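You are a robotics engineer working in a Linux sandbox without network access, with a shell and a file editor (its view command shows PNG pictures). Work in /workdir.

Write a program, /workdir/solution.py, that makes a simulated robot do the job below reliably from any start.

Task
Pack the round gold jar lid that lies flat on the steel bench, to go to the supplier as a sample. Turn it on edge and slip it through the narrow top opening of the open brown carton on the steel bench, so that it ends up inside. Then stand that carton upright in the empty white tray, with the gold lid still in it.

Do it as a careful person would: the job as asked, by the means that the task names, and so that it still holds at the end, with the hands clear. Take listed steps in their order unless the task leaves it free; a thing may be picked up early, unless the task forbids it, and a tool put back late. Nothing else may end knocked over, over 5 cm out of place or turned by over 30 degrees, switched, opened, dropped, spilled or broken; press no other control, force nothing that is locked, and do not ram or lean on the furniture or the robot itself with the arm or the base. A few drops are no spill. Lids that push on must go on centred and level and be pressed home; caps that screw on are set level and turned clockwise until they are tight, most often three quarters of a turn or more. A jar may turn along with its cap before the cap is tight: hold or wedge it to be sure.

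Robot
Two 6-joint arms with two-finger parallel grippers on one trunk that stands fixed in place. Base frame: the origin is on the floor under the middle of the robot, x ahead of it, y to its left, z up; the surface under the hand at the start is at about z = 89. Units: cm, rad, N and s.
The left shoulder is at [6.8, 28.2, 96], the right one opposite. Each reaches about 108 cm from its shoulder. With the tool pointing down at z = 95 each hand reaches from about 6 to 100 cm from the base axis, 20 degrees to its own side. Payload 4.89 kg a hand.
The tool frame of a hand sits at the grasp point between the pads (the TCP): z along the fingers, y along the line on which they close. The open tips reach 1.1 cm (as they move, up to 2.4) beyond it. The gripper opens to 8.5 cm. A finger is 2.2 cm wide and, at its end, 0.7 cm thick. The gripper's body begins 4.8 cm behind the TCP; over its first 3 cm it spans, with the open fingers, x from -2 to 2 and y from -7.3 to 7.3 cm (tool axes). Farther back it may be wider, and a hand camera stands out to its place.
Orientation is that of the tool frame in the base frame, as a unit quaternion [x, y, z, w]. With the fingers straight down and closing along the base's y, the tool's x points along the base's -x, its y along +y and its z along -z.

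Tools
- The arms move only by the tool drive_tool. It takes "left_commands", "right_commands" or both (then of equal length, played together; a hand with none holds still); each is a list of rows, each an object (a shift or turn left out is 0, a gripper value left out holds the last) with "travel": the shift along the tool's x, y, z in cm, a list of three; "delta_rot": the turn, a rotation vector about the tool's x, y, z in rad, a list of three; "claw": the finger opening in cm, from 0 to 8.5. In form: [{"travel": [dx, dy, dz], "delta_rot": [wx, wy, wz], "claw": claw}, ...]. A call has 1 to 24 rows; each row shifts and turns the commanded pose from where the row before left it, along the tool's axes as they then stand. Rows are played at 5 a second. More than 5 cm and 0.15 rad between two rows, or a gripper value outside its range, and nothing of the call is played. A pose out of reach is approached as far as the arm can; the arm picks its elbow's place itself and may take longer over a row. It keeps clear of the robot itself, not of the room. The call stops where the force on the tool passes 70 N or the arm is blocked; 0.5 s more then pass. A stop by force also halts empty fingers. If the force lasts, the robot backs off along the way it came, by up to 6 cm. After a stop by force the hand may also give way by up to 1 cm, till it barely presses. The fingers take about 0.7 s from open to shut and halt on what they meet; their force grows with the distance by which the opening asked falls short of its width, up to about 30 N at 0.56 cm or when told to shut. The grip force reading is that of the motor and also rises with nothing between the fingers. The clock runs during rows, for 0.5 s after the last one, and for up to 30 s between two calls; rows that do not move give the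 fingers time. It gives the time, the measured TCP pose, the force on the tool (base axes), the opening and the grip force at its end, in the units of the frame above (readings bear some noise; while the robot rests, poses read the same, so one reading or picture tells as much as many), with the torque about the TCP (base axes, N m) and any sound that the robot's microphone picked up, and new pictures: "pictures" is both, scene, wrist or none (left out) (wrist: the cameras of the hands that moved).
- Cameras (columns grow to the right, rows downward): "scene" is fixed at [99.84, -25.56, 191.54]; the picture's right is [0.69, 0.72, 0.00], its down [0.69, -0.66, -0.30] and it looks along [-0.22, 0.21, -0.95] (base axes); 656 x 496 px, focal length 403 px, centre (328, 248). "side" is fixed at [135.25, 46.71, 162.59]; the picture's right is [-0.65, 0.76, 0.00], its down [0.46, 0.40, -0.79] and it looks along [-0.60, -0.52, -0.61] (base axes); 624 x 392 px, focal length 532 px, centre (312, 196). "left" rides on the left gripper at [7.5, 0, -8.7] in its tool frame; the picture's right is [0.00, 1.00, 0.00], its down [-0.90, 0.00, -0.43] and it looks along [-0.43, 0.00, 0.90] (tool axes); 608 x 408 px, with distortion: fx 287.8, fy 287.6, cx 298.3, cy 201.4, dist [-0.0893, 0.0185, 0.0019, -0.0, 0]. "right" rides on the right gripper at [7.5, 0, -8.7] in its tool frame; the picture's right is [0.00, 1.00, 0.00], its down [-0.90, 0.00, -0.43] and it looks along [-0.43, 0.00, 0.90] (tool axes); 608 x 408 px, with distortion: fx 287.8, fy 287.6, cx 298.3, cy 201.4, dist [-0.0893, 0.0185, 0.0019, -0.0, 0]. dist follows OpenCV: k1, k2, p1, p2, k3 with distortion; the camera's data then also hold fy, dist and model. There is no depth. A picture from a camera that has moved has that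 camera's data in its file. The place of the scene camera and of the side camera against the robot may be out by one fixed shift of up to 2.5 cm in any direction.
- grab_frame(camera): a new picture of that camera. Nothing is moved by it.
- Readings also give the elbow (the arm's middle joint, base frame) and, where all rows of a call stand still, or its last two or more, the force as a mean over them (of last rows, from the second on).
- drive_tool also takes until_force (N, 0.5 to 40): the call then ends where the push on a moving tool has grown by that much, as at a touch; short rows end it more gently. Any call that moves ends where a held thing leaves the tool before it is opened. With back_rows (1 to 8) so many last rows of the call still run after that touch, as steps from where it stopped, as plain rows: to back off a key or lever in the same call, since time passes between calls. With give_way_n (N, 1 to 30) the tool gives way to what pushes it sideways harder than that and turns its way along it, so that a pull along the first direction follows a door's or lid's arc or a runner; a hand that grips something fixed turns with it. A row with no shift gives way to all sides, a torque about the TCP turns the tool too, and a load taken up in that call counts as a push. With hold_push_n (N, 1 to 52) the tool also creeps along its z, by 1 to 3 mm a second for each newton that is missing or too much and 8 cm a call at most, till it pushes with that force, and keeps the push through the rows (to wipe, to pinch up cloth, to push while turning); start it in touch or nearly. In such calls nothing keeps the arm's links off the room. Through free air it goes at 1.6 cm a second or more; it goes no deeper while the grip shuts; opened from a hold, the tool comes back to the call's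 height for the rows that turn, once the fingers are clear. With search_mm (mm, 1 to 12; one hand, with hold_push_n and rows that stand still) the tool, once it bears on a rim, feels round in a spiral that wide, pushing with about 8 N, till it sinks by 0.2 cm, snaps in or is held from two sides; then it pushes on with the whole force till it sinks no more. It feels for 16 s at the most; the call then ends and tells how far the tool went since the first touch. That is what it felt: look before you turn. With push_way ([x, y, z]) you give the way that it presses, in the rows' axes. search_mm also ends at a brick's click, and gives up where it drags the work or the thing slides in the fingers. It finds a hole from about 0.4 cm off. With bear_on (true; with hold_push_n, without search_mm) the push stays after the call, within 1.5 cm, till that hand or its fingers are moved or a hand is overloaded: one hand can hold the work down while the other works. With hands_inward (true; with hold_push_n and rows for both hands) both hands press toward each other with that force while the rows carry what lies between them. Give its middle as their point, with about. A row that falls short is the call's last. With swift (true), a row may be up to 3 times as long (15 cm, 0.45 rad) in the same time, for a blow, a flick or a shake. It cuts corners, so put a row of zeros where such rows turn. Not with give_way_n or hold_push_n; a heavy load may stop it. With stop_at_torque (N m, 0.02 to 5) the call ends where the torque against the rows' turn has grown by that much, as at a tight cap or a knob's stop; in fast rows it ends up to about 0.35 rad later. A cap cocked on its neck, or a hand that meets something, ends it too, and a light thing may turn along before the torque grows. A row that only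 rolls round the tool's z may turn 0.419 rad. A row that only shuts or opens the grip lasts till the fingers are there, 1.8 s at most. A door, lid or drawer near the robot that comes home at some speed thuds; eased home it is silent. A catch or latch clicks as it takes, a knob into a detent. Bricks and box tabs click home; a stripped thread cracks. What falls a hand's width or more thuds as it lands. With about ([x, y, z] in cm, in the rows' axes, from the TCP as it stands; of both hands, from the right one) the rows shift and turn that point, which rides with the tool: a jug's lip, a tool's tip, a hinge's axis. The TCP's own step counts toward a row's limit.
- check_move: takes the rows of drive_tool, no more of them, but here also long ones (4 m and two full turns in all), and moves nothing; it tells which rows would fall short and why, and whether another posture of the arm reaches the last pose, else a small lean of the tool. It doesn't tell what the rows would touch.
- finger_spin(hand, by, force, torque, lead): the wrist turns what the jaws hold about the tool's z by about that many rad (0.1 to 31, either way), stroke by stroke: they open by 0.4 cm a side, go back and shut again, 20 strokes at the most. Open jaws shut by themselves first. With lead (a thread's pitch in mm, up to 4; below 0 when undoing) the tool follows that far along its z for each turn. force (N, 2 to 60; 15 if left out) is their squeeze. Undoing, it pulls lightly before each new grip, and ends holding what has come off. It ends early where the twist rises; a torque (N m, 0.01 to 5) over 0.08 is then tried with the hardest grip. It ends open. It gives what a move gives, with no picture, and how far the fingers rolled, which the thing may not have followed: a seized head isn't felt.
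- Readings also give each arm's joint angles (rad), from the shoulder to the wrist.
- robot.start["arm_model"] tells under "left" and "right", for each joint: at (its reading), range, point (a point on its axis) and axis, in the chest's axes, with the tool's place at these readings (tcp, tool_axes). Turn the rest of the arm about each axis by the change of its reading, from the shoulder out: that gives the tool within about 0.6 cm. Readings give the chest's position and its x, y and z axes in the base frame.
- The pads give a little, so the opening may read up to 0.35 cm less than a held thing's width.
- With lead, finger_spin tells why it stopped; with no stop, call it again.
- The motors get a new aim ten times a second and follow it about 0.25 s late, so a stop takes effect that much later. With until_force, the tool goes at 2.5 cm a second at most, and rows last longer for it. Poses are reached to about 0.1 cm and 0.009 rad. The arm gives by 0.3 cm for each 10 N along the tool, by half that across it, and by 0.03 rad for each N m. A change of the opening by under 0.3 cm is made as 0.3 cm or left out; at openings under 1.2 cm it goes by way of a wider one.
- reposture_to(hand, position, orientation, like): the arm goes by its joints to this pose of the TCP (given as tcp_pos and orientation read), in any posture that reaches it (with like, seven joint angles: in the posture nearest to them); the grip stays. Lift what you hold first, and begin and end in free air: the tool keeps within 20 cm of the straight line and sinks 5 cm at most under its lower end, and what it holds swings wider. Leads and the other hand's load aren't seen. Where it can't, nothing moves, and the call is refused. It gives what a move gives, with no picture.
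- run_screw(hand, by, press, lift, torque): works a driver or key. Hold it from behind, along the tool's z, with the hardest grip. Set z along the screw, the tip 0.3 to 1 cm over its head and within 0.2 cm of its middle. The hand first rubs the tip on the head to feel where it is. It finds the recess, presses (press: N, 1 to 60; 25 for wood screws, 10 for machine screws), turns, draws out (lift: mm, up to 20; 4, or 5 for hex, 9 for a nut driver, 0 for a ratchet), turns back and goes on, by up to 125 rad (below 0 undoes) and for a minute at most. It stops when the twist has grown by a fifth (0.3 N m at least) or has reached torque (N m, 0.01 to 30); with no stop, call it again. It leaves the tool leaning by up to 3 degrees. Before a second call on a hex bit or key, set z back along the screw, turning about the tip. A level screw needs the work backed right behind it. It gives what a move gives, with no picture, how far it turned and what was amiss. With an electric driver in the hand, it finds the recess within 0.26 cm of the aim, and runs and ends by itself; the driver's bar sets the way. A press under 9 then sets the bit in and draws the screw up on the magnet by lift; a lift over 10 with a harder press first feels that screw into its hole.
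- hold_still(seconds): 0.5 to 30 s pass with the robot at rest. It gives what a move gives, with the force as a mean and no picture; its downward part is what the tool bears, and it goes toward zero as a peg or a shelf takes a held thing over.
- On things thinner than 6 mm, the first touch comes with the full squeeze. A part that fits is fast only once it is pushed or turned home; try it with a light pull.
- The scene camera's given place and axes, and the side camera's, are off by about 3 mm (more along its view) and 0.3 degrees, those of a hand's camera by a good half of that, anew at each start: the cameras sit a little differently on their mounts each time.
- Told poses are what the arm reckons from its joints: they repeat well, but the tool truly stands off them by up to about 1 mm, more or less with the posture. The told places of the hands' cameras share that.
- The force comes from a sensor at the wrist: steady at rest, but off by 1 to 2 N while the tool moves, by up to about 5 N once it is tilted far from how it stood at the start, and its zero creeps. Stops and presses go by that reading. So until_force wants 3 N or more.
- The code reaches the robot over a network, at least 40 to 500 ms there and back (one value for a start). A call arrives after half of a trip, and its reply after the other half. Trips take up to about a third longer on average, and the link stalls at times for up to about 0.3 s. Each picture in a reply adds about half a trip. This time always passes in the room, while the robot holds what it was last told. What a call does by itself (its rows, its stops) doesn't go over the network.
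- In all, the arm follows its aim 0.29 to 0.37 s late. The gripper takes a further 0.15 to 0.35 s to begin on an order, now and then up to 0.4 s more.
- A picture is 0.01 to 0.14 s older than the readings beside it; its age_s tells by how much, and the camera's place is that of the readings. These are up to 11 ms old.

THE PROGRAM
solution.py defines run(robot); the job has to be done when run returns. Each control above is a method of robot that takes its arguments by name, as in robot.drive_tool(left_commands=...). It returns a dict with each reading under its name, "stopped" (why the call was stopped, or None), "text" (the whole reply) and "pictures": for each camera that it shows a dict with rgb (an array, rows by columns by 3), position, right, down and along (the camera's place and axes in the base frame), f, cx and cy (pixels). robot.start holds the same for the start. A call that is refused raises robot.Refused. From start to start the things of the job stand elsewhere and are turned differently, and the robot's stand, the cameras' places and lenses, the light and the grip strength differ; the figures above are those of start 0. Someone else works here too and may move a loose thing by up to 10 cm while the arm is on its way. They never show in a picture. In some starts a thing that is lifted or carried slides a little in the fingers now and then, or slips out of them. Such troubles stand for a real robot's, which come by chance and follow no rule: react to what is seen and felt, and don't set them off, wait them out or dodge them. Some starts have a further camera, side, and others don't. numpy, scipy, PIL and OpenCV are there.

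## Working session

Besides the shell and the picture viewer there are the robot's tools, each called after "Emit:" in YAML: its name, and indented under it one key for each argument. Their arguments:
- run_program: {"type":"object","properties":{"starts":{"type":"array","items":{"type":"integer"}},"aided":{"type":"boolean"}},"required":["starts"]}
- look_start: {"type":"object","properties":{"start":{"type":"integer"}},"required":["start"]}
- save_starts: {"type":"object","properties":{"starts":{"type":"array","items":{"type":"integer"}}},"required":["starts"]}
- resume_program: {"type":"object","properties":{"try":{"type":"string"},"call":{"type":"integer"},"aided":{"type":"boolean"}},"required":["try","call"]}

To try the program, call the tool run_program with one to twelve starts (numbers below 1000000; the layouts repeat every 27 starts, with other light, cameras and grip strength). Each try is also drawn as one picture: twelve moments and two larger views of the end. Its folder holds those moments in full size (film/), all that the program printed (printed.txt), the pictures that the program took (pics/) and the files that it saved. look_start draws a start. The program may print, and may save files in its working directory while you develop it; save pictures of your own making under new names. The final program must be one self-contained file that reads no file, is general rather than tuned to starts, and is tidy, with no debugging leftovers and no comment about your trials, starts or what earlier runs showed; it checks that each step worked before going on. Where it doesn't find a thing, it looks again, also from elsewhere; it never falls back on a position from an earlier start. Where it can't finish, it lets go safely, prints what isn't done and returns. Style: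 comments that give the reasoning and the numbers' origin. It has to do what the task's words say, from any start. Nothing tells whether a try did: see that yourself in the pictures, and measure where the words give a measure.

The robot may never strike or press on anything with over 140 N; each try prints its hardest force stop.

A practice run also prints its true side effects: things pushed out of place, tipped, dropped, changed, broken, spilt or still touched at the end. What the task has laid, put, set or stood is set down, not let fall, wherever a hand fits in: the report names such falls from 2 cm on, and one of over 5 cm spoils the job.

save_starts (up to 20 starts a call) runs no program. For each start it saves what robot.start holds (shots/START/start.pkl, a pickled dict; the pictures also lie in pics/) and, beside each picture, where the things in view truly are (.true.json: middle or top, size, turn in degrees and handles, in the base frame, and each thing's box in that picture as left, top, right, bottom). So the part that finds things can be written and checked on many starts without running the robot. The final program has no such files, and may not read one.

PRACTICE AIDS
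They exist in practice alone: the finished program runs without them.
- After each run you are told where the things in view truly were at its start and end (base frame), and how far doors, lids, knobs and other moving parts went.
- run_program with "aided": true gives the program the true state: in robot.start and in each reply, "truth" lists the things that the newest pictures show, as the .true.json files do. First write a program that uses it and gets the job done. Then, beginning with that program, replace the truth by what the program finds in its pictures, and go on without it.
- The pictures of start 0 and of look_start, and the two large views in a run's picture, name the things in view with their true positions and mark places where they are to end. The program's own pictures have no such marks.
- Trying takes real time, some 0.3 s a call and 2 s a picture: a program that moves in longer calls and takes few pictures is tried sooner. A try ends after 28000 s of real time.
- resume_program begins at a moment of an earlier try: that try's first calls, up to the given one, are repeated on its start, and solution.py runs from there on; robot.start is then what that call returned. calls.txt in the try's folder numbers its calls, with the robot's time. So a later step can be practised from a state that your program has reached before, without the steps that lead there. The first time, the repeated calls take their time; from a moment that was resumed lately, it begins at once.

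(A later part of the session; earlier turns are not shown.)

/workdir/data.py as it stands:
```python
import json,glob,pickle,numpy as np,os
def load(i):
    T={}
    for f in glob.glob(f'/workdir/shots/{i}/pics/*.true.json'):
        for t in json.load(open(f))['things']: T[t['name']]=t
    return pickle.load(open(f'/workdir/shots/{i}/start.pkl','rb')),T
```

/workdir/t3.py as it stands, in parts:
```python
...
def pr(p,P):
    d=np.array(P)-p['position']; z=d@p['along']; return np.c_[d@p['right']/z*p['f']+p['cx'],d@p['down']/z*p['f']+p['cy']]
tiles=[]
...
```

View /workdir/v/a.png

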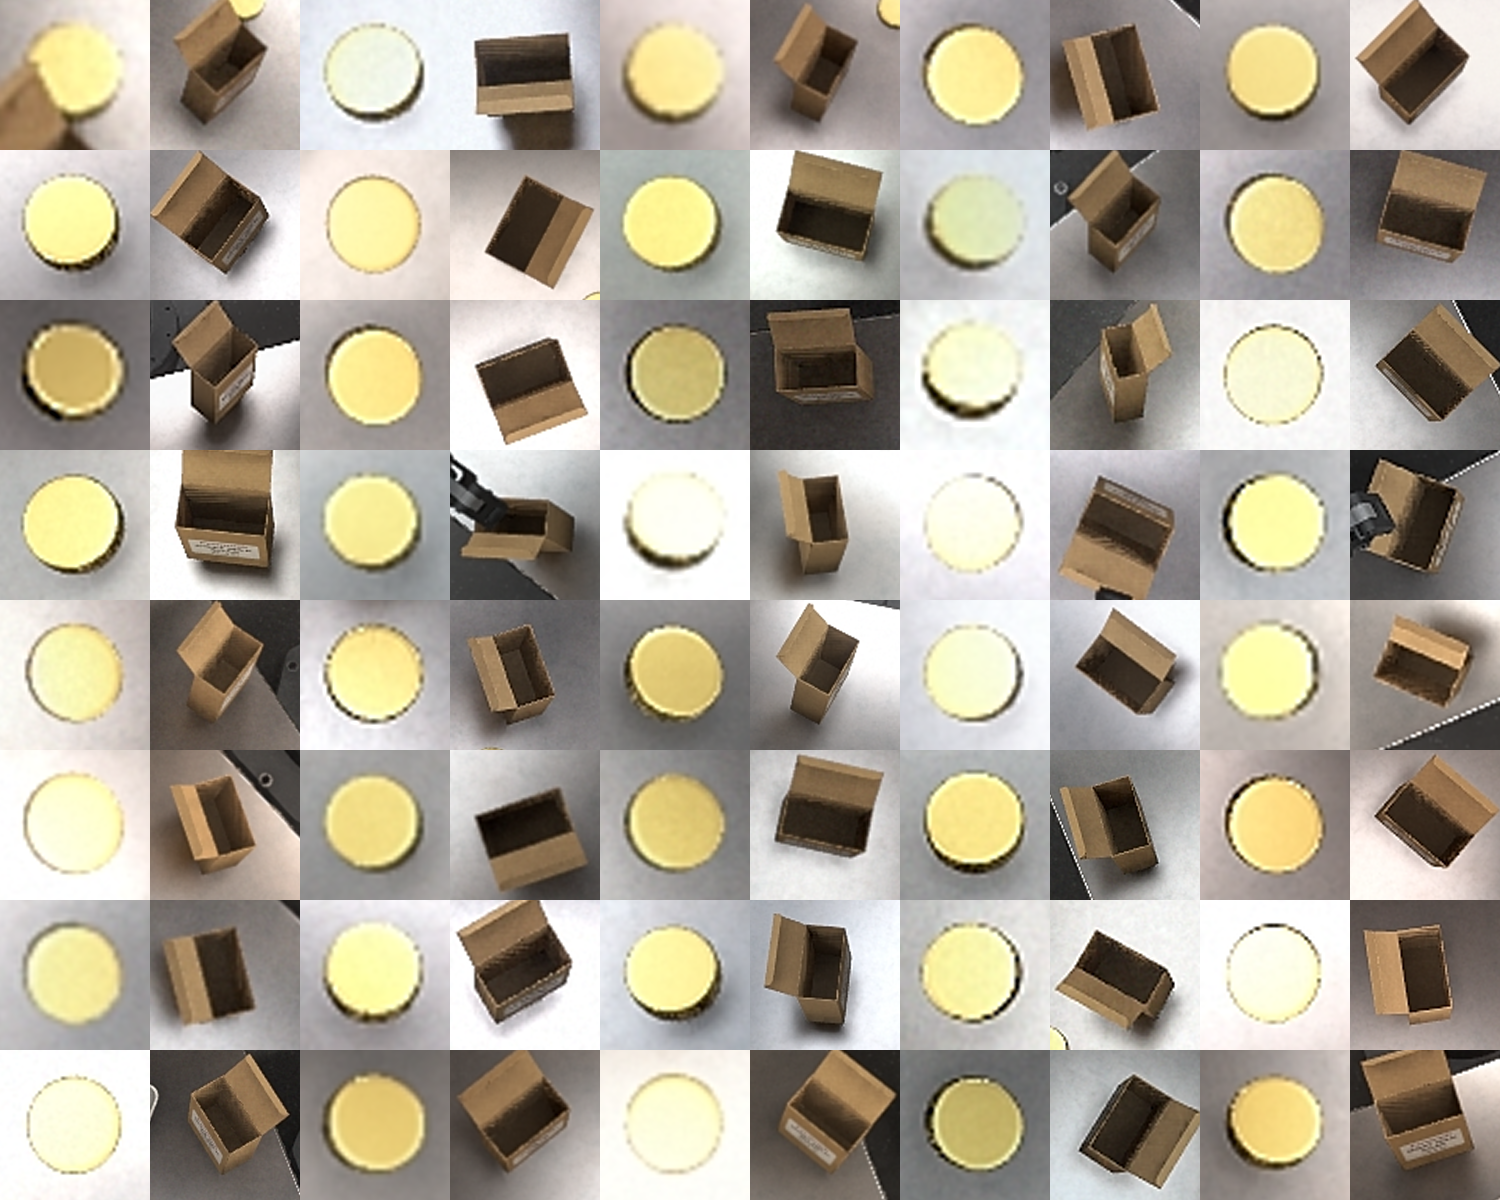

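```bash
mkdir -p /workdir/src; cd /workdir; cat > src/a_head.py <<'E'
"""Slip the gold lid into the open carton, then stand the carton in the white tray.

The lid is taken by its rim with the hand lying low, so that one swing of the
wrist puts it on edge.  The carton is then carried by its two narrow walls.
Things are found by laying their known outlines over the edges in the pictures,
and are looked at again just before each touch, as they may have been moved.

Lengths are in cm and angles in rad, in the base frame unless said otherwise.
"""
import itertools

import cv2
import numpy as np
from scipy.spatial import cKDTree
from scipy.spatial.transform import Rotation

UP = np.array([0.0, 0.0, 1.0])

# Measures of the things of the job.
BENCH = 89.0
LID_RADIUS, LID_HEIGHT = 2.35, 1.5
CARTON_HALF = (3.62, 1.87)          # half length and half width of the card as it shows
CARTON_HEIGHT = 9.95
FLAP_TIP = (4.45, 2.6)              # out from the mouth's middle and up: 3.7 long, at 45 degrees
TAB_TIP = (3.65, 3.4)               # the tuck tab, 1.1 long, is folded back towards the mouth
TRAY_HALF = (16.3, 11.3)            # to the middle of the rim
TRAY_RIM, TRAY_FLOOR = 2.2, 0.4     # heights over the bench
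# The part of the bench where a hand can work; the fixed clutter begins behind it.
WORK_X, WORK_Y = (42.0, 102.0), (-56.0, 56.0)


def unit(v):
    return np.asarray(v, float) / np.linalg.norm(v)


def heading(angle):
    """The level unit vector at this angle from the base's x."""
    return np.array([np.cos(angle), np.sin(angle), 0.0])


def rotation(axis, angle):
    return cv2.Rodrigues(np.asarray(axis, float) * angle)[0]


def turn_angle(axis, a, b):
    """The signed turn about the axis that takes a to b."""
    return np.arctan2(axis @ np.cross(a, b), a @ b - (a @ axis) * (b @ axis))


def tool_axes(fingers, camera):
    """The tool's axes (as columns) from the way the fingers point and the camera's side."""
    z = unit(fingers)
    x = unit(camera - z * (camera @ z))
    return np.column_stack([x, np.cross(z, x), z])


def grid(*axes):
    """All combinations of the values given for each coordinate, one in a row."""
    return np.stack(np.meshgrid(*axes, indexing="ij"), -1).reshape(-1, len(axes))


E
cat > src/b_see.py <<'E'
# ---------------------------------------------------------------- seeing

class View:
    """One picture, freed of lens distortion and colour cast, with its edges and colours."""

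    TURNS = 12      # edge directions, 15 degrees apart

    def __init__(self, picture):
        rgb = np.ascontiguousarray(picture["rgb"])
        lens = np.array([[picture["f"], 0, picture["cx"]],
                         [0, picture.get("fy", picture["f"]), picture["cy"]], [0, 0, 1]])
        if "dist" in picture:
            rgb = cv2.undistort(rgb, lens, np.array(picture["dist"], float))
        self.position = np.array(picture["position"], float)
        self.matrix = lens @ np.array([picture["right"], picture["down"], picture["along"]])
        self.focal = picture["f"]
        self.size = rgb.shape[1::-1]
        rgb = self.balanced(cv2.GaussianBlur(rgb.astype(np.float32), (0, 0), 0.7))
        red, green, blue = np.moveaxis(rgb, -1, 0)
        hue, saturation, self.bright = np.moveaxis(cv2.cvtColor(rgb / 255, cv2.COLOR_RGB2HSV), -1, 0)
        # Kraft card keeps a hue of 28 to 35 degrees and a saturation over 0.4 in any light.
        self.brown = ((hue > 22) & (hue < 42) & (saturation > 0.33)).astype(np.float32)
        self.teal = (hue > 140) & (hue < 185) & (saturation > 0.25) & (self.bright > 0.15)
        self.pale = ((saturation < 0.2) & (self.bright > 0.4)).astype(np.float32)
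        # Gold lacks blue, while its red and green are alike; the factor 1.4 makes card score 0.
        self.gold = (green - blue - 1.4 * np.abs(red - green)) / (green + 25)
        self.edges = self.edge_maps(rgb)

    @staticmethod
    def balanced(rgb):
        """The steel and the tray are grey, which tells the cast. Burnt-out pixels have none."""
        some = rgb[::3, ::3].reshape(-1, 3)
        high, low = some.max(1), some.min(1)
        grey = some[(high > 70) & (high < 240) & (low > 0.75 * high)]
        if len(grey) < 100:
            return rgb
        cast = np.median(grey / grey.mean(1, keepdims=True), 0)
        share = np.clip((255 - rgb.max(2, keepdims=True)) / 30, 0, 1)
        return rgb / (1 + share * (cast - 1))

    def edge_maps(self, rgb):
        """For each direction, from 0 to 1: how much more the colour changes across it than along.

        The change is taken from the structure tensor, so a thin line counts as a step does.
        6 grey levels a pixel give one half: well over the grain and the blurred reflections.
        """
        dx = cv2.Sobel(rgb, cv2.CV_32F, 1, 0, scale=1 / 8)
        dy = cv2.Sobel(rgb, cv2.CV_32F, 0, 1, scale=1 / 8)
        xx, xy, yy = (cv2.GaussianBlur((a * b).mean(2), (0, 0), 0.8)
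                      for a, b in ((dx, dx), (dx, dy), (dy, dy)))
        angles = np.arange(self.TURNS, dtype=np.float32)[:, None, None] * np.pi / self.TURNS
        sin, cos = np.sin(angles), np.cos(angles)
        across = np.sqrt(np.maximum(sin * sin * xx - 2 * sin * cos * xy + cos * cos * yy, 0))
        excess = np.maximum(across - 1.5 * np.roll(across, self.TURNS // 2, 0), 0)
        return excess / (excess + 6)

    def pixel(self, points):
        seen = (points - self.position) @ self.matrix.T
        return seen[..., :2] / np.maximum(seen[..., 2:], 1e-3)

    def on_level(self, pixel, z):
        """The point at height z that this pixel shows."""
        ray = np.linalg.solve(self.matrix, [*pixel, 1.0])
        return self.position + ray * (z - self.position[2]) / min(ray[2], -1e-3)

    def read(self, image, points, layer=None):
        """The image's values at these points of the room; 0 outside the picture."""
        u, v = np.moveaxis(np.rint(self.pixel(points)).astype(int), -1, 0)
        inside = (u >= 0) & (u < self.size[0]) & (v >= 0) & (v < self.size[1])
        where = (v * inside, u * inside)
        return image[where if layer is None else (layer, *where)] * inside

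    def shows(self, points):
        return self.read(self.bright >= 0, points)

    def on_edges(self, points, tangents, edges=None):
        """The edge strength at points of an outline, in the outline's direction there."""
        way = self.pixel(points + 0.1 * tangents) - self.pixel(points)
        layer = np.rint(np.arctan2(way[..., 1], way[..., 0]) * self.TURNS / np.pi).astype(int)
        return self.read(self.edges if edges is None else edges, points, layer % self.TURNS)

    def widened_edges(self, slack, place):
        """Edges spread by `slack` cm at that place, for a search in steps twice as long."""
        reach = int(np.ceil(slack * self.focal / np.linalg.norm(place - self.position)))
        disc = cv2.getStructuringElement(cv2.MORPH_ELLIPSE, (2 * reach + 1,) * 2)
        return np.array([cv2.dilate(layer, disc) for layer in self.edges])


def placed(points, poses, shift=True):
    """Model points at each of the poses (x, y, z, yaw, pitch about the model's x)."""
    axes = Rotation.from_euler("ZX", poses[:, 3:]).as_matrix()
    return points @ axes.transpose(0, 2, 1) + shift * poses[:, None, :3]


def outline(segments, spacing):
    """Evenly spaced points on the segments, and the segments' directions at them."""
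    points, tangents = [], []
    for a, b in np.array(segments, float):
        count = max(1, round(np.linalg.norm(b - a) / spacing))
        points += [a + (b - a) * (i + 0.5) / count for i in range(count)]
        tangents += [unit(b - a)] * count
    return np.array(points), np.array(tangents)


def climb(score, pose, steps, rounds=4):
    """Go to the best of the neighbouring poses until none is better, with ever halved steps."""
    offsets = grid(*[(0, -s, s) if s else (0,) for s in steps])
    for _ in range(rounds):
        for _ in range(6):
            scores = score(pose + offsets)
            pose = pose + offsets[scores.argmax()]
            if scores.argmax() == 0:
                break
        offsets = offsets / 2
    return pose, scores.max()


def in_work_area(place):
    return WORK_X[0] < place[0] < WORK_X[1] and WORK_Y[0] < place[1] < WORK_Y[1]


def circle(count):
    """Unit radii and tangents round a level circle."""
    angles = np.arange(count) * 2 * np.pi / count
    return np.array([heading(a) for a in angles]), np.array([heading(a + np.pi / 2) for a in angles])


def gold_near(view, middle, radii):
    """How much more golden a disc is than its surroundings, at the most golden of three rings.

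    In a lamp's reflection the lid's face burns out, and only its rounded edge stays golden.
    """
    rings = [view.read(view.gold, middle + radii * LID_RADIUS * r) for r in (0.5, 0.85, 0.97, 1.5)]
    return max(ring.mean() for ring in rings[:3]) - max(np.median(rings[3]), 0)


def find_lid(view, near=None, within=13.0):
    """The middle of the flat lying lid's foot, or None: a golden circle of the lid's size."""
    top = BENCH + LID_HEIGHT - 0.1
    radii, tangents = circle(32)
    ring = radii * (LID_RADIUS - 0.05)
    if near is None:
        spots = grid(np.arange(*WORK_X, 0.5), np.arange(*WORK_Y, 0.5), [top])
    else:
        spots = grid(*[np.arange(c - within, c + within, 0.4) for c in near[:2]], [top])
    spots = spots[view.shows(spots)]
    if not len(spots):
        return None
    wide = view.widened_edges(0.2, spots[np.linalg.norm(spots - view.position, axis=1).argmin()])
    rough = view.on_edges(spots[:, None] + ring[::2], tangents[::2], wide).mean(1)
    found = []
    for _ in range(6):
        spot = spots[rough.argmax()]
        rough[np.linalg.norm(spots - spot, axis=1) < LID_RADIUS] = 0
        spot, fit = climb(lambda s: view.on_edges(s[:, None] + ring, tangents).mean(1),
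                          spot, (0.2, 0.2, 0), 3)
        gold = gold_near(view, spot, radii)
        if fit > 0.3 and gold > 0.02:
            found.append((fit + min(gold, 0.2), spot))
    return np.append(max(found, key=lambda f: f[0])[1][:2], BENCH) if found else None


class Carton:
    """A pose of the carton: its mouth's middle, its yaw and its pitch about the long side.

    In the carton's own axes x runs along the mouth, y towards the flap and z up.
    """

    A, B = CARTON_HALF
    # Each panel as a corner and two sides: four walls, floor, flap and tab.
    PANELS = np.array([
        [(-A, -B, 0), (2 * A, 0, 0), (0, 0, -CARTON_HEIGHT)],
        [(-A, B, 0), (2 * A, 0, 0), (0, 0, -CARTON_HEIGHT)],
        [(-A, -B, 0), (0, 2 * B, 0), (0, 0, -CARTON_HEIGHT)],
        [(A, -B, 0), (0, 2 * B, 0), (0, 0, -CARTON_HEIGHT)],
        [(-A, -B, -CARTON_HEIGHT), (2 * A, 0, 0), (0, 2 * B, 0)],
        [(-A, B, 0), (2 * A, 0, 0), (0, FLAP_TIP[0] - B, FLAP_TIP[1])],
        [(0.2 - A, *FLAP_TIP), (2 * A - 0.4, 0, 0), (0, *np.subtract(TAB_TIP, FLAP_TIP))]])
    CORNER, SIDE_1, SIDE_2 = PANELS.transpose(1, 0, 2)
    EDGE, TANGENT = outline(
        [(c + s, c + s + t) for c, a, b in PANELS[:2] for s, t in ((0, b), (a, b))]
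        + [(c + s, c + s + a) for c, a, b in PANELS[:4] for s in (0, b)]
        + [(c + s, c + s + t) for c, a, b in PANELS[5:] for s, t in ((0, b), (a, b), (b, a))], 0.7)
    SKIN = np.array([c + i * a + j * b for c, a, b in PANELS
                     for i, j in grid(np.linspace(0, 1, 5), np.linspace(0, 1, 5))])
    MOUTH = grid(np.linspace(-2.6, 2.6, 5), (-0.9, 0, 0.9), [0])
    FLAP = grid(np.linspace(-2.6, 2.6, 5), (0.3, 0.55, 0.8), [0]) @ [
        (1, 0, 0), SIDE_2[5], (0, 0, 0)] + (0, B, 0)

    def __init__(self, pose):
        self.pose = np.array(pose, float)
        self.mouth = self.pose[:3]
        self.axes = Rotation.from_euler("ZX", self.pose[3:]).as_matrix()
        self.back = heading(self.pose[3] + np.pi / 2)

    def skin(self):
        return self.SKIN @ self.axes.T + self.mouth

    def hides(self, points, eye):
        """Which of these points, in the carton's axes, lie behind a panel as seen from the eye."""
        ray = (eye - self.mouth) @ self.axes - points
        normal = np.cross(self.SIDE_1, self.SIDE_2)
        offset = points[:, None] - self.CORNER
        share = -(offset * normal).sum(2) / (ray @ normal.T + 1e-9)
        hit = offset + share[..., None] * ray[:, None]
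        a, b = ((hit * side).sum(2) / (side * side).sum(1) for side in (self.SIDE_1, self.SIDE_2))
        return ((share > 1e-3) & (share < 1) & (a > 0) & (a < 1) & (b > 0) & (b < 1)).any(1)

    def scorer(self, view, edges=None):
        """A function that rates poses near this one by the share of outline that lies on edges."""
        free = ~self.hides(self.EDGE, view.position)
        points, tangents = self.EDGE[free], self.TANGENT[free]
        return lambda poses: view.on_edges(placed(points, poses), placed(tangents, poses, False),
                                           edges).mean(1)

    def looks_right(self, view, poses):
        """From 0 to 1: the carton's place is brown, and its mouth is darker than its flap."""
        brown = view.read(view.brown, placed(self.SKIN[::2] * 0.9, poses)).mean(1)
        mouth, flap = (view.read(view.bright, placed(p, poses)).mean(1) for p in (self.MOUTH, self.FLAP))
        return 0.7 * brown + 0.3 * np.clip(2 * (flap - mouth) / (flap + mouth + 0.01), 0, 1)

    def refined(self, view, steps=(0.2, 0.2, 0, 0.04, 0)):
        pose, fit = climb(self.scorer(view), self.pose, steps)
        carton = Carton(pose)
        carton.fit, carton.colour = fit, carton.looks_right(view, pose[None])[0]
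        return carton


def brown_spots(view, near):
    """Where on the bench the largest brown patches are that may be the carton."""
    mask = cv2.morphologyEx(view.brown.astype(np.uint8), cv2.MORPH_OPEN, np.ones((3, 3)))
    _, _, stats, middles = cv2.connectedComponentsWithStats(mask)
    spots = []
    for stat, middle in zip(stats[1:], middles[1:]):
        spot = view.on_level(middle, BENCH + 8)
        area = stat[cv2.CC_STAT_AREA] * (np.linalg.norm(spot - view.position) / view.focal) ** 2
        # Even from straight above the carton covers 45 cm2; a third of that will do.
        if area > 15 and in_work_area(spot) and (near is None or np.hypot(*(spot - near)[:2]) < 18):
            spots.append((area, spot))
    return [spot for _, spot in sorted(spots, key=lambda s: -s[0])[:3]]


def find_carton(view, near=None, floor=BENCH):
    """The upright carton, or None. Every yaw is tried round each brown patch."""
    found = []
    for spot in brown_spots(view, near):
        wide = view.widened_edges(0.3, spot)
        shifts = grid(np.arange(-5.4, 5.5, 0.6), np.arange(-5.4, 5.5, 0.6), [0], [0], [0])
        rough = []
        for yaw in np.radians(np.arange(0, 360, 10)):
            guess = Carton([*spot[:2], floor + CARTON_HEIGHT, yaw, 0])
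            poses = guess.pose + shifts
            colour = guess.looks_right(view, poses)
            poses, colour = poses[np.argsort(-colour)[:120]], -np.sort(-colour)[:120]
            scores = guess.scorer(view, wide)(poses) + 0.5 * colour
            rough.append((scores.max(), poses[scores.argmax()]))
        found += [Carton(pose).refined(view) for _, pose in sorted(rough, key=lambda r: -r[0])[:5]]
    best = max(found, key=lambda c: c.fit + 0.5 * c.colour, default=None)
    return best if best and best.fit > CARTON_FIT and best.colour > CARTON_COLOUR else None

CARTON_FIT, CARTON_COLOUR = 0.0, 0.0

class Tray:
    """A pose of the tray: the middle of its rim, and its yaw."""

    A, B = TRAY_HALF
    # The straight parts of the rim; its corners are rounded with about 2 cm.
    EDGE, TANGENT = outline([[(2 - A, B, 0), (A - 2, B, 0)], [(2 - A, -B, 0), (A - 2, -B, 0)],
                             [(A, 2 - B, 0), (A, B - 2, 0)], [(-A, 2 - B, 0), (-A, B - 2, 0)]], 1.5)
    FLOOR = grid(np.linspace(-13, 13, 6), np.linspace(-8, 8, 4), [TRAY_FLOOR - TRAY_RIM])

    def __init__(self, pose):
        self.pose = np.array(pose, float)
        self.middle = self.pose[:3]
        self.axes = rotation(UP, self.pose[3])

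    def rim(self):
        return self.EDGE @ self.axes.T + self.middle

    def depth_inside(self, points):
        """How far inside the rim these points lie, seen from above; below 0 outside."""
        return (TRAY_HALF - np.abs((points - self.middle) @ self.axes)[..., :2]).min(-1)


def find_tray(view, near=None):
    """The tray, or None: a pale rectangle of its size, of which an arm may hide a part."""
    def score(poses, edges=None, every=1):
        return view.on_edges(placed(Tray.EDGE[::every], poses),
                             placed(Tray.TANGENT[::every], poses, False), edges).mean(1)

    def pale(poses):
        return view.read(view.pale, placed(Tray.FLOOR, poses)).mean(1)

    top = [BENCH + TRAY_RIM - 0.1]
    if near is None:
        spots = grid(np.arange(WORK_X[0] + 8, WORK_X[1] + 12, 1.2), np.arange(*WORK_Y, 1.2), top, [0], [0])
    else:
        spots = grid(*[np.arange(c - 13, c + 13, 1.0) for c in near[:2]], top, [0], [0])
    wide = view.widened_edges(0.6, np.median(spots[:, :3], 0))
    rough = []
    for yaw in np.radians(np.arange(0, 180, 5)):
        poses = spots + (0, 0, 0, yaw, 0)
        poses = poses[pale(poses) > 0.35]
        if len(poses):
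            scores = score(poses, wide, 2)
            rough.append((scores.max(), poses[scores.argmax()]))
    found = [climb(score, pose, (0.4, 0.4, 0, 0.02, 0), 3)
             for _, pose in sorted(rough, key=lambda r: -r[0])[:4]]
    pose, fit = max(found, key=lambda f: f[1], default=(None, 0))
    if fit < TRAY_FIT or pose is None:
        return None
    tray = Tray(pose)
    tray.fit = fit
    return tray

TRAY_FIT = 0.0


E
cat > t_see.py <<'E'
import sys,time
exec(open('src/a_head.py').read()+open('src/b_see.py').read())
from data import load
def wrap(a,m=360): return (a+m/2)%m-m/2
for i in map(int,sys.argv[2:]):
    s,T=load(i); t0=time.time(); v=View(s['pictures'][sys.argv[1]]); t1=time.time()
    l=find_lid(v); t2=time.time(); c=find_carton(v); t3=time.time(); tr=find_tray(v); t4=time.time()
    o=f'{i:2d} '
    if l is None: o+='lid None        '
    else:
        r,tg=circle(32); p=np.r_[l[:2],90.4]; e=l-T['lid']['centre']; o+='lid %4.1f %4.1f f%.2f g%.2f'%(e[0],e[1],v.on_edges(p+r*2.3,tg).mean(),gold_near(v,p,r))
    if c is None: o+=' | None'
    else: e=c.mouth-T['soap box']['centre']; o+=' | %4.1f %4.1f %4.0f f%.2f c%.2f'%(e[0],e[1],wrap(np.degrees(c.pose[3])-T['soap box']['yaw']),c.fit,c.colour)
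    if tr is None: o+=' | None'
    else: e=tr.middle-T['white drying tray']['top']; o+=' | %4.1f %4.1f %4.0f f%.2f'%(e[0],e[1],wrap(np.degrees(tr.pose[3])-T['white drying tray']['yaw'],180),tr.fit)
    print(o, '' if i else np.round([t1-t0,t2-t1,t3-t2,t4-t3],1))
E
python3 t_see.py scene $(seq 0 38)
```

```text
 0 lid -1.0  2.1 f0.45 g0.26 | -0.9  1.7    1 f0.50 c0.92 | -0.6  1.1    0 f0.73 [0.2 0.1 0.4 2. ]
 1 lid  0.8  0.3 f0.63 g0.09 |  0.5  0.2    1 f0.64 c0.89 |  0.6 -0.2   -0 f0.74 
 2 lid -0.8  0.2 f0.59 g0.21 | -0.8  0.3    2 f0.51 c0.91 | -0.6  0.0    0 f0.72 
 3 lid -0.8 -0.6 f0.80 g0.24 | -0.9 -0.8    1 f0.59 c1.00 | -0.5 -1.7   -0 f0.77 
 4 lid  0.0 -0.6 f0.79 g0.23 | -0.2 -0.8   -1 f0.59 c0.95 |  0.4 -1.4   -0 f0.73 
 5 lid -0.2  0.6 f0.71 g0.30 | -0.2  0.5   -0 f0.61 c0.92 |  0.1 -0.1   -1 f0.79 
 6 lid -0.4 -0.2 f0.67 g0.24 | -0.4 -0.1    1 f0.58 c0.98 | -0.1 -0.6    0 f0.73 
 7 lid  0.3  1.2 f0.79 g0.32 |  0.2  0.8    1 f0.50 c0.93 |  0.3  0.6   -0 f0.74 
 8 lid -1.3  0.5 f0.50 g0.12 | -1.4  0.4    1 f0.45 c0.90 | -1.0  0.2   -0 f0.69 
 9 lid -0.1 -0.6 f0.78 g0.23 | -0.2 -0.9   -1 f0.40 c0.95 |  0.4 -1.5    0 f0.73 
10 lid -0.4  0.1 f0.80 g0.22 | -0.7  0.1    0 f0.53 c0.78 | -0.2  0.1    0 f0.81 
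11 lid  0.9  1.8 f0.80 g0.24 |  1.1  1.5    1 f0.65 c0.91 |  1.7  0.9   -1 f0.74 
12 lid -0.8  0.8 f0.76 g0.25 | -0.9  0.5   -0 f0.40 c0.91 | -0.7  0.5    0 f0.75 
13 lid -1.2  0.2 f0.50 g0.11 | -1.2  0.2   -3 f0.49 c0.88 | -0.8 -0.7   -0 f0.78 
14 lid -0.4  0.2 f0.63 g0.14 | -0.6 -0.0    1 f0.51 c0.95 | -0.2 -0.2    1 f0.79 
15 lid  1.0  0.2 f0.79 g0.30 |  1.1  0.1    2 f0.60 c0.94 |  1.2 -0.4    1 f0.72 
16 lid -0.8  0.2 f0.76 g0.27 | -0.6 -0.0   -2 f0.44 c0.88 | -0.5 -0.1   -0 f0.72 
17 lid  0.3 -0.2 f0.45 g0.05 |  0.3  0.5   -1 f0.46 c0.96 |  0.7 -0.5   -0 f0.71 
18 lid -0.5 -0.2 f0.44 g0.09 | -0.6 -0.3    2 f0.54 c0.90 | -0.3 -0.7    0 f0.74 
19 lid  0.1 -0.3 f0.77 g0.30 | -1.1 -1.5  178 f0.43 c0.60 |  0.4 -0.7   -1 f0.76 
20 lid  0.6  0.7 f0.65 g0.23 |  0.1  0.3    1 f0.44 c0.88 |  0.7 -0.3   -0 f0.71 
21 lid -0.5 -0.9 f0.70 g0.26 | -0.6 -0.7    1 f0.42 c0.99 | -0.5 -1.5   -0 f0.76 
22 lid -1.2 -0.1 f0.81 g0.22 | -1.1 -0.2    1 f0.58 c0.84 | -0.9 -0.5    0 f0.78 
23 lid  1.2  0.6 f0.60 g0.13 |  0.8  0.9    1 f0.50 c1.00 |  0.5 -0.1    1 f0.67 
24 lid  0.4  1.1 f0.71 g0.29 |  0.2  1.0   -2 f0.46 c0.99 |  0.6  0.7   -1 f0.75 
25 lid -0.7  0.2 f0.57 g0.17 | -0.6  0.1   -1 f0.47 c0.98 | -0.3 -0.4   -0 f0.78 
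26 lid  1.1  0.6 f0.77 g0.24 |  1.0  0.0    1 f0.52 c1.00 |  1.8 -0.6    0 f0.65 
27 lid  0.3 -0.1 f0.73 g0.25 |  0.1 -0.2   -1 f0.60 c0.94 |  0.5 -0.6    1 f0.75 
28 lid -0.5  0.8 f0.79 g0.25 | -0.7  0.7   -0 f0.53 c0.93 | -0.3  0.4    0 f0.71 
29 lid  0.5  1.0 f0.79 g0.20 |  0.4  0.7    1 f0.49 c0.91 |  0.6  0.0   -0 f0.76 
30 lid -0.7  0.7 f0.72 g0.25 | -0.6  0.5   -1 f0.52 c0.94 | -0.6 -0.5   -0 f0.73 
31 lid -0.0  1.4 f0.66 g0.29 |  0.1  1.0    1 f0.56 c0.85 |  0.8  0.8    0 f0.79 
32 lid  1.2  0.4 f0.71 g0.26 |  1.0  0.2    1 f0.53 c0.94 |  1.3 -0.5    0 f0.66 
33 lid -0.4 -0.1 f0.71 g0.26 | -0.2 -0.2   -1 f0.49 c0.97 | -0.2 -0.7    1 f0.78 
34 lid -0.5  0.3 f0.58 g0.11 | -0.4  0.1   -1 f0.45 c0.98 |  0.0 -0.6    0 f0.75 
35 lid -0.3 -0.2 f0.55 g0.14 | -0.7 -0.8   -0 f0.41 c0.88 |  0.0 -1.0    0 f0.75 
36 lid  0.1  0.1 f0.80 g0.25 | -0.0 -0.3   -0 f0.35 c0.94 |  0.3 -0.7    0 f0.73 
37 lid -0.9 -0.3 f0.49 g0.11 | -1.1 -0.8   -2 f0.48 c0.86 | -0.9 -0.9   -0 f0.76 
38 lid -0.8 -0.3 f0.80 g0.23 | -0.7 -0.5   -1 f0.53 c0.91 | -0.5 -1.1   -1 f0.73 
```

```bash
cd /workdir && ls -la . src runs && cat src/a_head.py
```

```text
.:
total 484
drwxr-xr-x  8 agent agent   4096 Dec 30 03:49 .
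drwxr-xr-x 22 root  root    4096 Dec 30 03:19 ..
-rw-r--r--  1 agent agent   1990 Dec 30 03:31 base.py
-rw-r--r--  1 agent agent   1563 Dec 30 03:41 carve.py
-rw-r--r--  1 agent agent 383888 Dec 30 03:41 cutter.npy
-rw-r--r--  1 agent agent    256 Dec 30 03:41 data.py
-rw-r--r--  1 agent agent   1396 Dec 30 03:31 exp1.py
-rw-r--r--  1 agent agent   2122 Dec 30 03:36 exp2.py
-rw-r--r--  1 agent agent   1945 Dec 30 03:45 exp3.py
-rw-r--r--  1 agent agent   3466 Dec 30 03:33 kin.py
-rw-r--r--  1 agent agent   5456 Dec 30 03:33 lib.py
-rw-r--r--  1 agent agent    524 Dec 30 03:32 m.py
-rw-r--r--  1 agent agent    525 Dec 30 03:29 mont.py
drwxr-xr-x  2 agent agent   4096 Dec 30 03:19 pics
drwxr-xr-x  9 agent agent   4096 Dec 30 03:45 runs
drwxr-xr-x 42 agent agent   4096 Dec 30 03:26 shots
-rw-r--r--  1 agent agent   7401 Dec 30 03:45 solution.py
drwxr-xr-x  2 agent agent   4096 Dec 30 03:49 src
drwxr-xr-x  3 agent agent   4096 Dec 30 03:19 start0
-rw-r--r--  1 agent agent   1749 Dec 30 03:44 t1.py
-rw-r--r--  1 agent agent    685 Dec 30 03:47 t2.py
-rw-r--r--  1 agent agent   1718 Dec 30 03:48 t3.py
-rw-r--r--  1 agent agent    906 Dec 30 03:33 t_ik.py
-rw-r--r--  1 agent agent   1041 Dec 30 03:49 t_see.py
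-rw-r--r--  1 agent agent    948 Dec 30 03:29 tab.py
drwxr-xr-x  2 agent agent   4096 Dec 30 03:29 v

runs:
total 36
drwxr-xr-x 9 agent agent 4096 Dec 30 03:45 .
drwxr-xr-x 8 agent agent 4096 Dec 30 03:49 ..
drwxr-xr-x 4 agent agent 4096 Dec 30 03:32 003_start7
drwxr-xr-x 4 agent agent 4096 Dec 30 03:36 004_start7
drwxr-xr-x 4 agent agent 4096 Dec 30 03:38 005_start7
drwxr-xr-x 4 agent agent 4096 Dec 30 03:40 006_start34
drwxr-xr-x 4 agent agent 4096 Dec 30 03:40 006_start61
drwxr-xr-x 4 agent agent 4096 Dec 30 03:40 006_start7
drwxr-xr-x 4 agent agent 4096 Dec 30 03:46 007_start4

src:
total 28
drwxr-xr-x 2 agent agent  4096 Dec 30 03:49 .
drwxr-xr-x 8 agent agent  4096 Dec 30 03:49 ..
-rw-r--r-- 1 agent agent  2174 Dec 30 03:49 a_head.py
-rw-r--r-- 1 agent agent 15445 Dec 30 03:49 b_see.py
"""Slip the gold lid into the open carton, then stand the carton in the white tray.

The lid is taken by its rim with the hand lying low, so that one swing of the
wrist puts it on edge.  The carton is then carried by its two narrow walls.
Things are found by laying their known outlines over the edges in the pictures,
and are looked at again just before each touch, as they may have been moved.

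Lengths are in cm and angles in rad, in the base frame unless said otherwise.
"""
import itertools

import cv2
import numpy as np
from scipy.spatial import cKDTree
from scipy.spatial.transform import Rotation

UP = np.array([0.0, 0.0, 1.0])

# Measures of the things of the job.
BENCH = 89.0
LID_RADIUS, LID_HEIGHT = 2.35, 1.5
CARTON_HALF = (3.62, 1.87)          # half length and half width of the card as it shows
CARTON_HEIGHT = 9.95
FLAP_TIP = (4.45, 2.6)              # out from the mouth's middle and up: 3.7 long, at 45 degrees
TAB_TIP = (3.65, 3.4)               # the tuck tab, 1.1 long, is folded back towards the mouth
TRAY_HALF = (16.3, 11.3)            # to the middle of the rim
TRAY_RIM, TRAY_FLOOR = 2.2, 0.4     # heights over the bench
# The part of the bench where a hand can work; the fixed clutter begins behind it.
WORK_X, WORK_Y = (42.0, 102.0), (-56.0, 56.0)


def unit(v):
    return np.asarray(v, float) / np.linalg.norm(v)


def heading(angle):
    """The level unit vector at this angle from the base's x."""
    return np.array([np.cos(angle), np.sin(angle), 0.0])


def rotation(axis, angle):
    return cv2.Rodrigues(np.asarray(axis, float) * angle)[0]


def turn_angle(axis, a, b):
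    """The signed turn about the axis that takes a to b."""
    return np.arctan2(axis @ np.cross(a, b), a @ b - (a @ axis) * (b @ axis))


def tool_axes(fingers, camera):
    """The tool's axes (as columns) from the way the fingers point and the camera's side."""
    z = unit(fingers)
    x = unit(camera - z * (camera @ z))
    return np.column_stack([x, np.cross(z, x), z])


def grid(*axes):
    """All combinations of the values given for each coordinate, one in a row."""
    return np.stack(np.meshgrid(*axes, indexing="ij"), -1).reshape(-1, len(axes))
```

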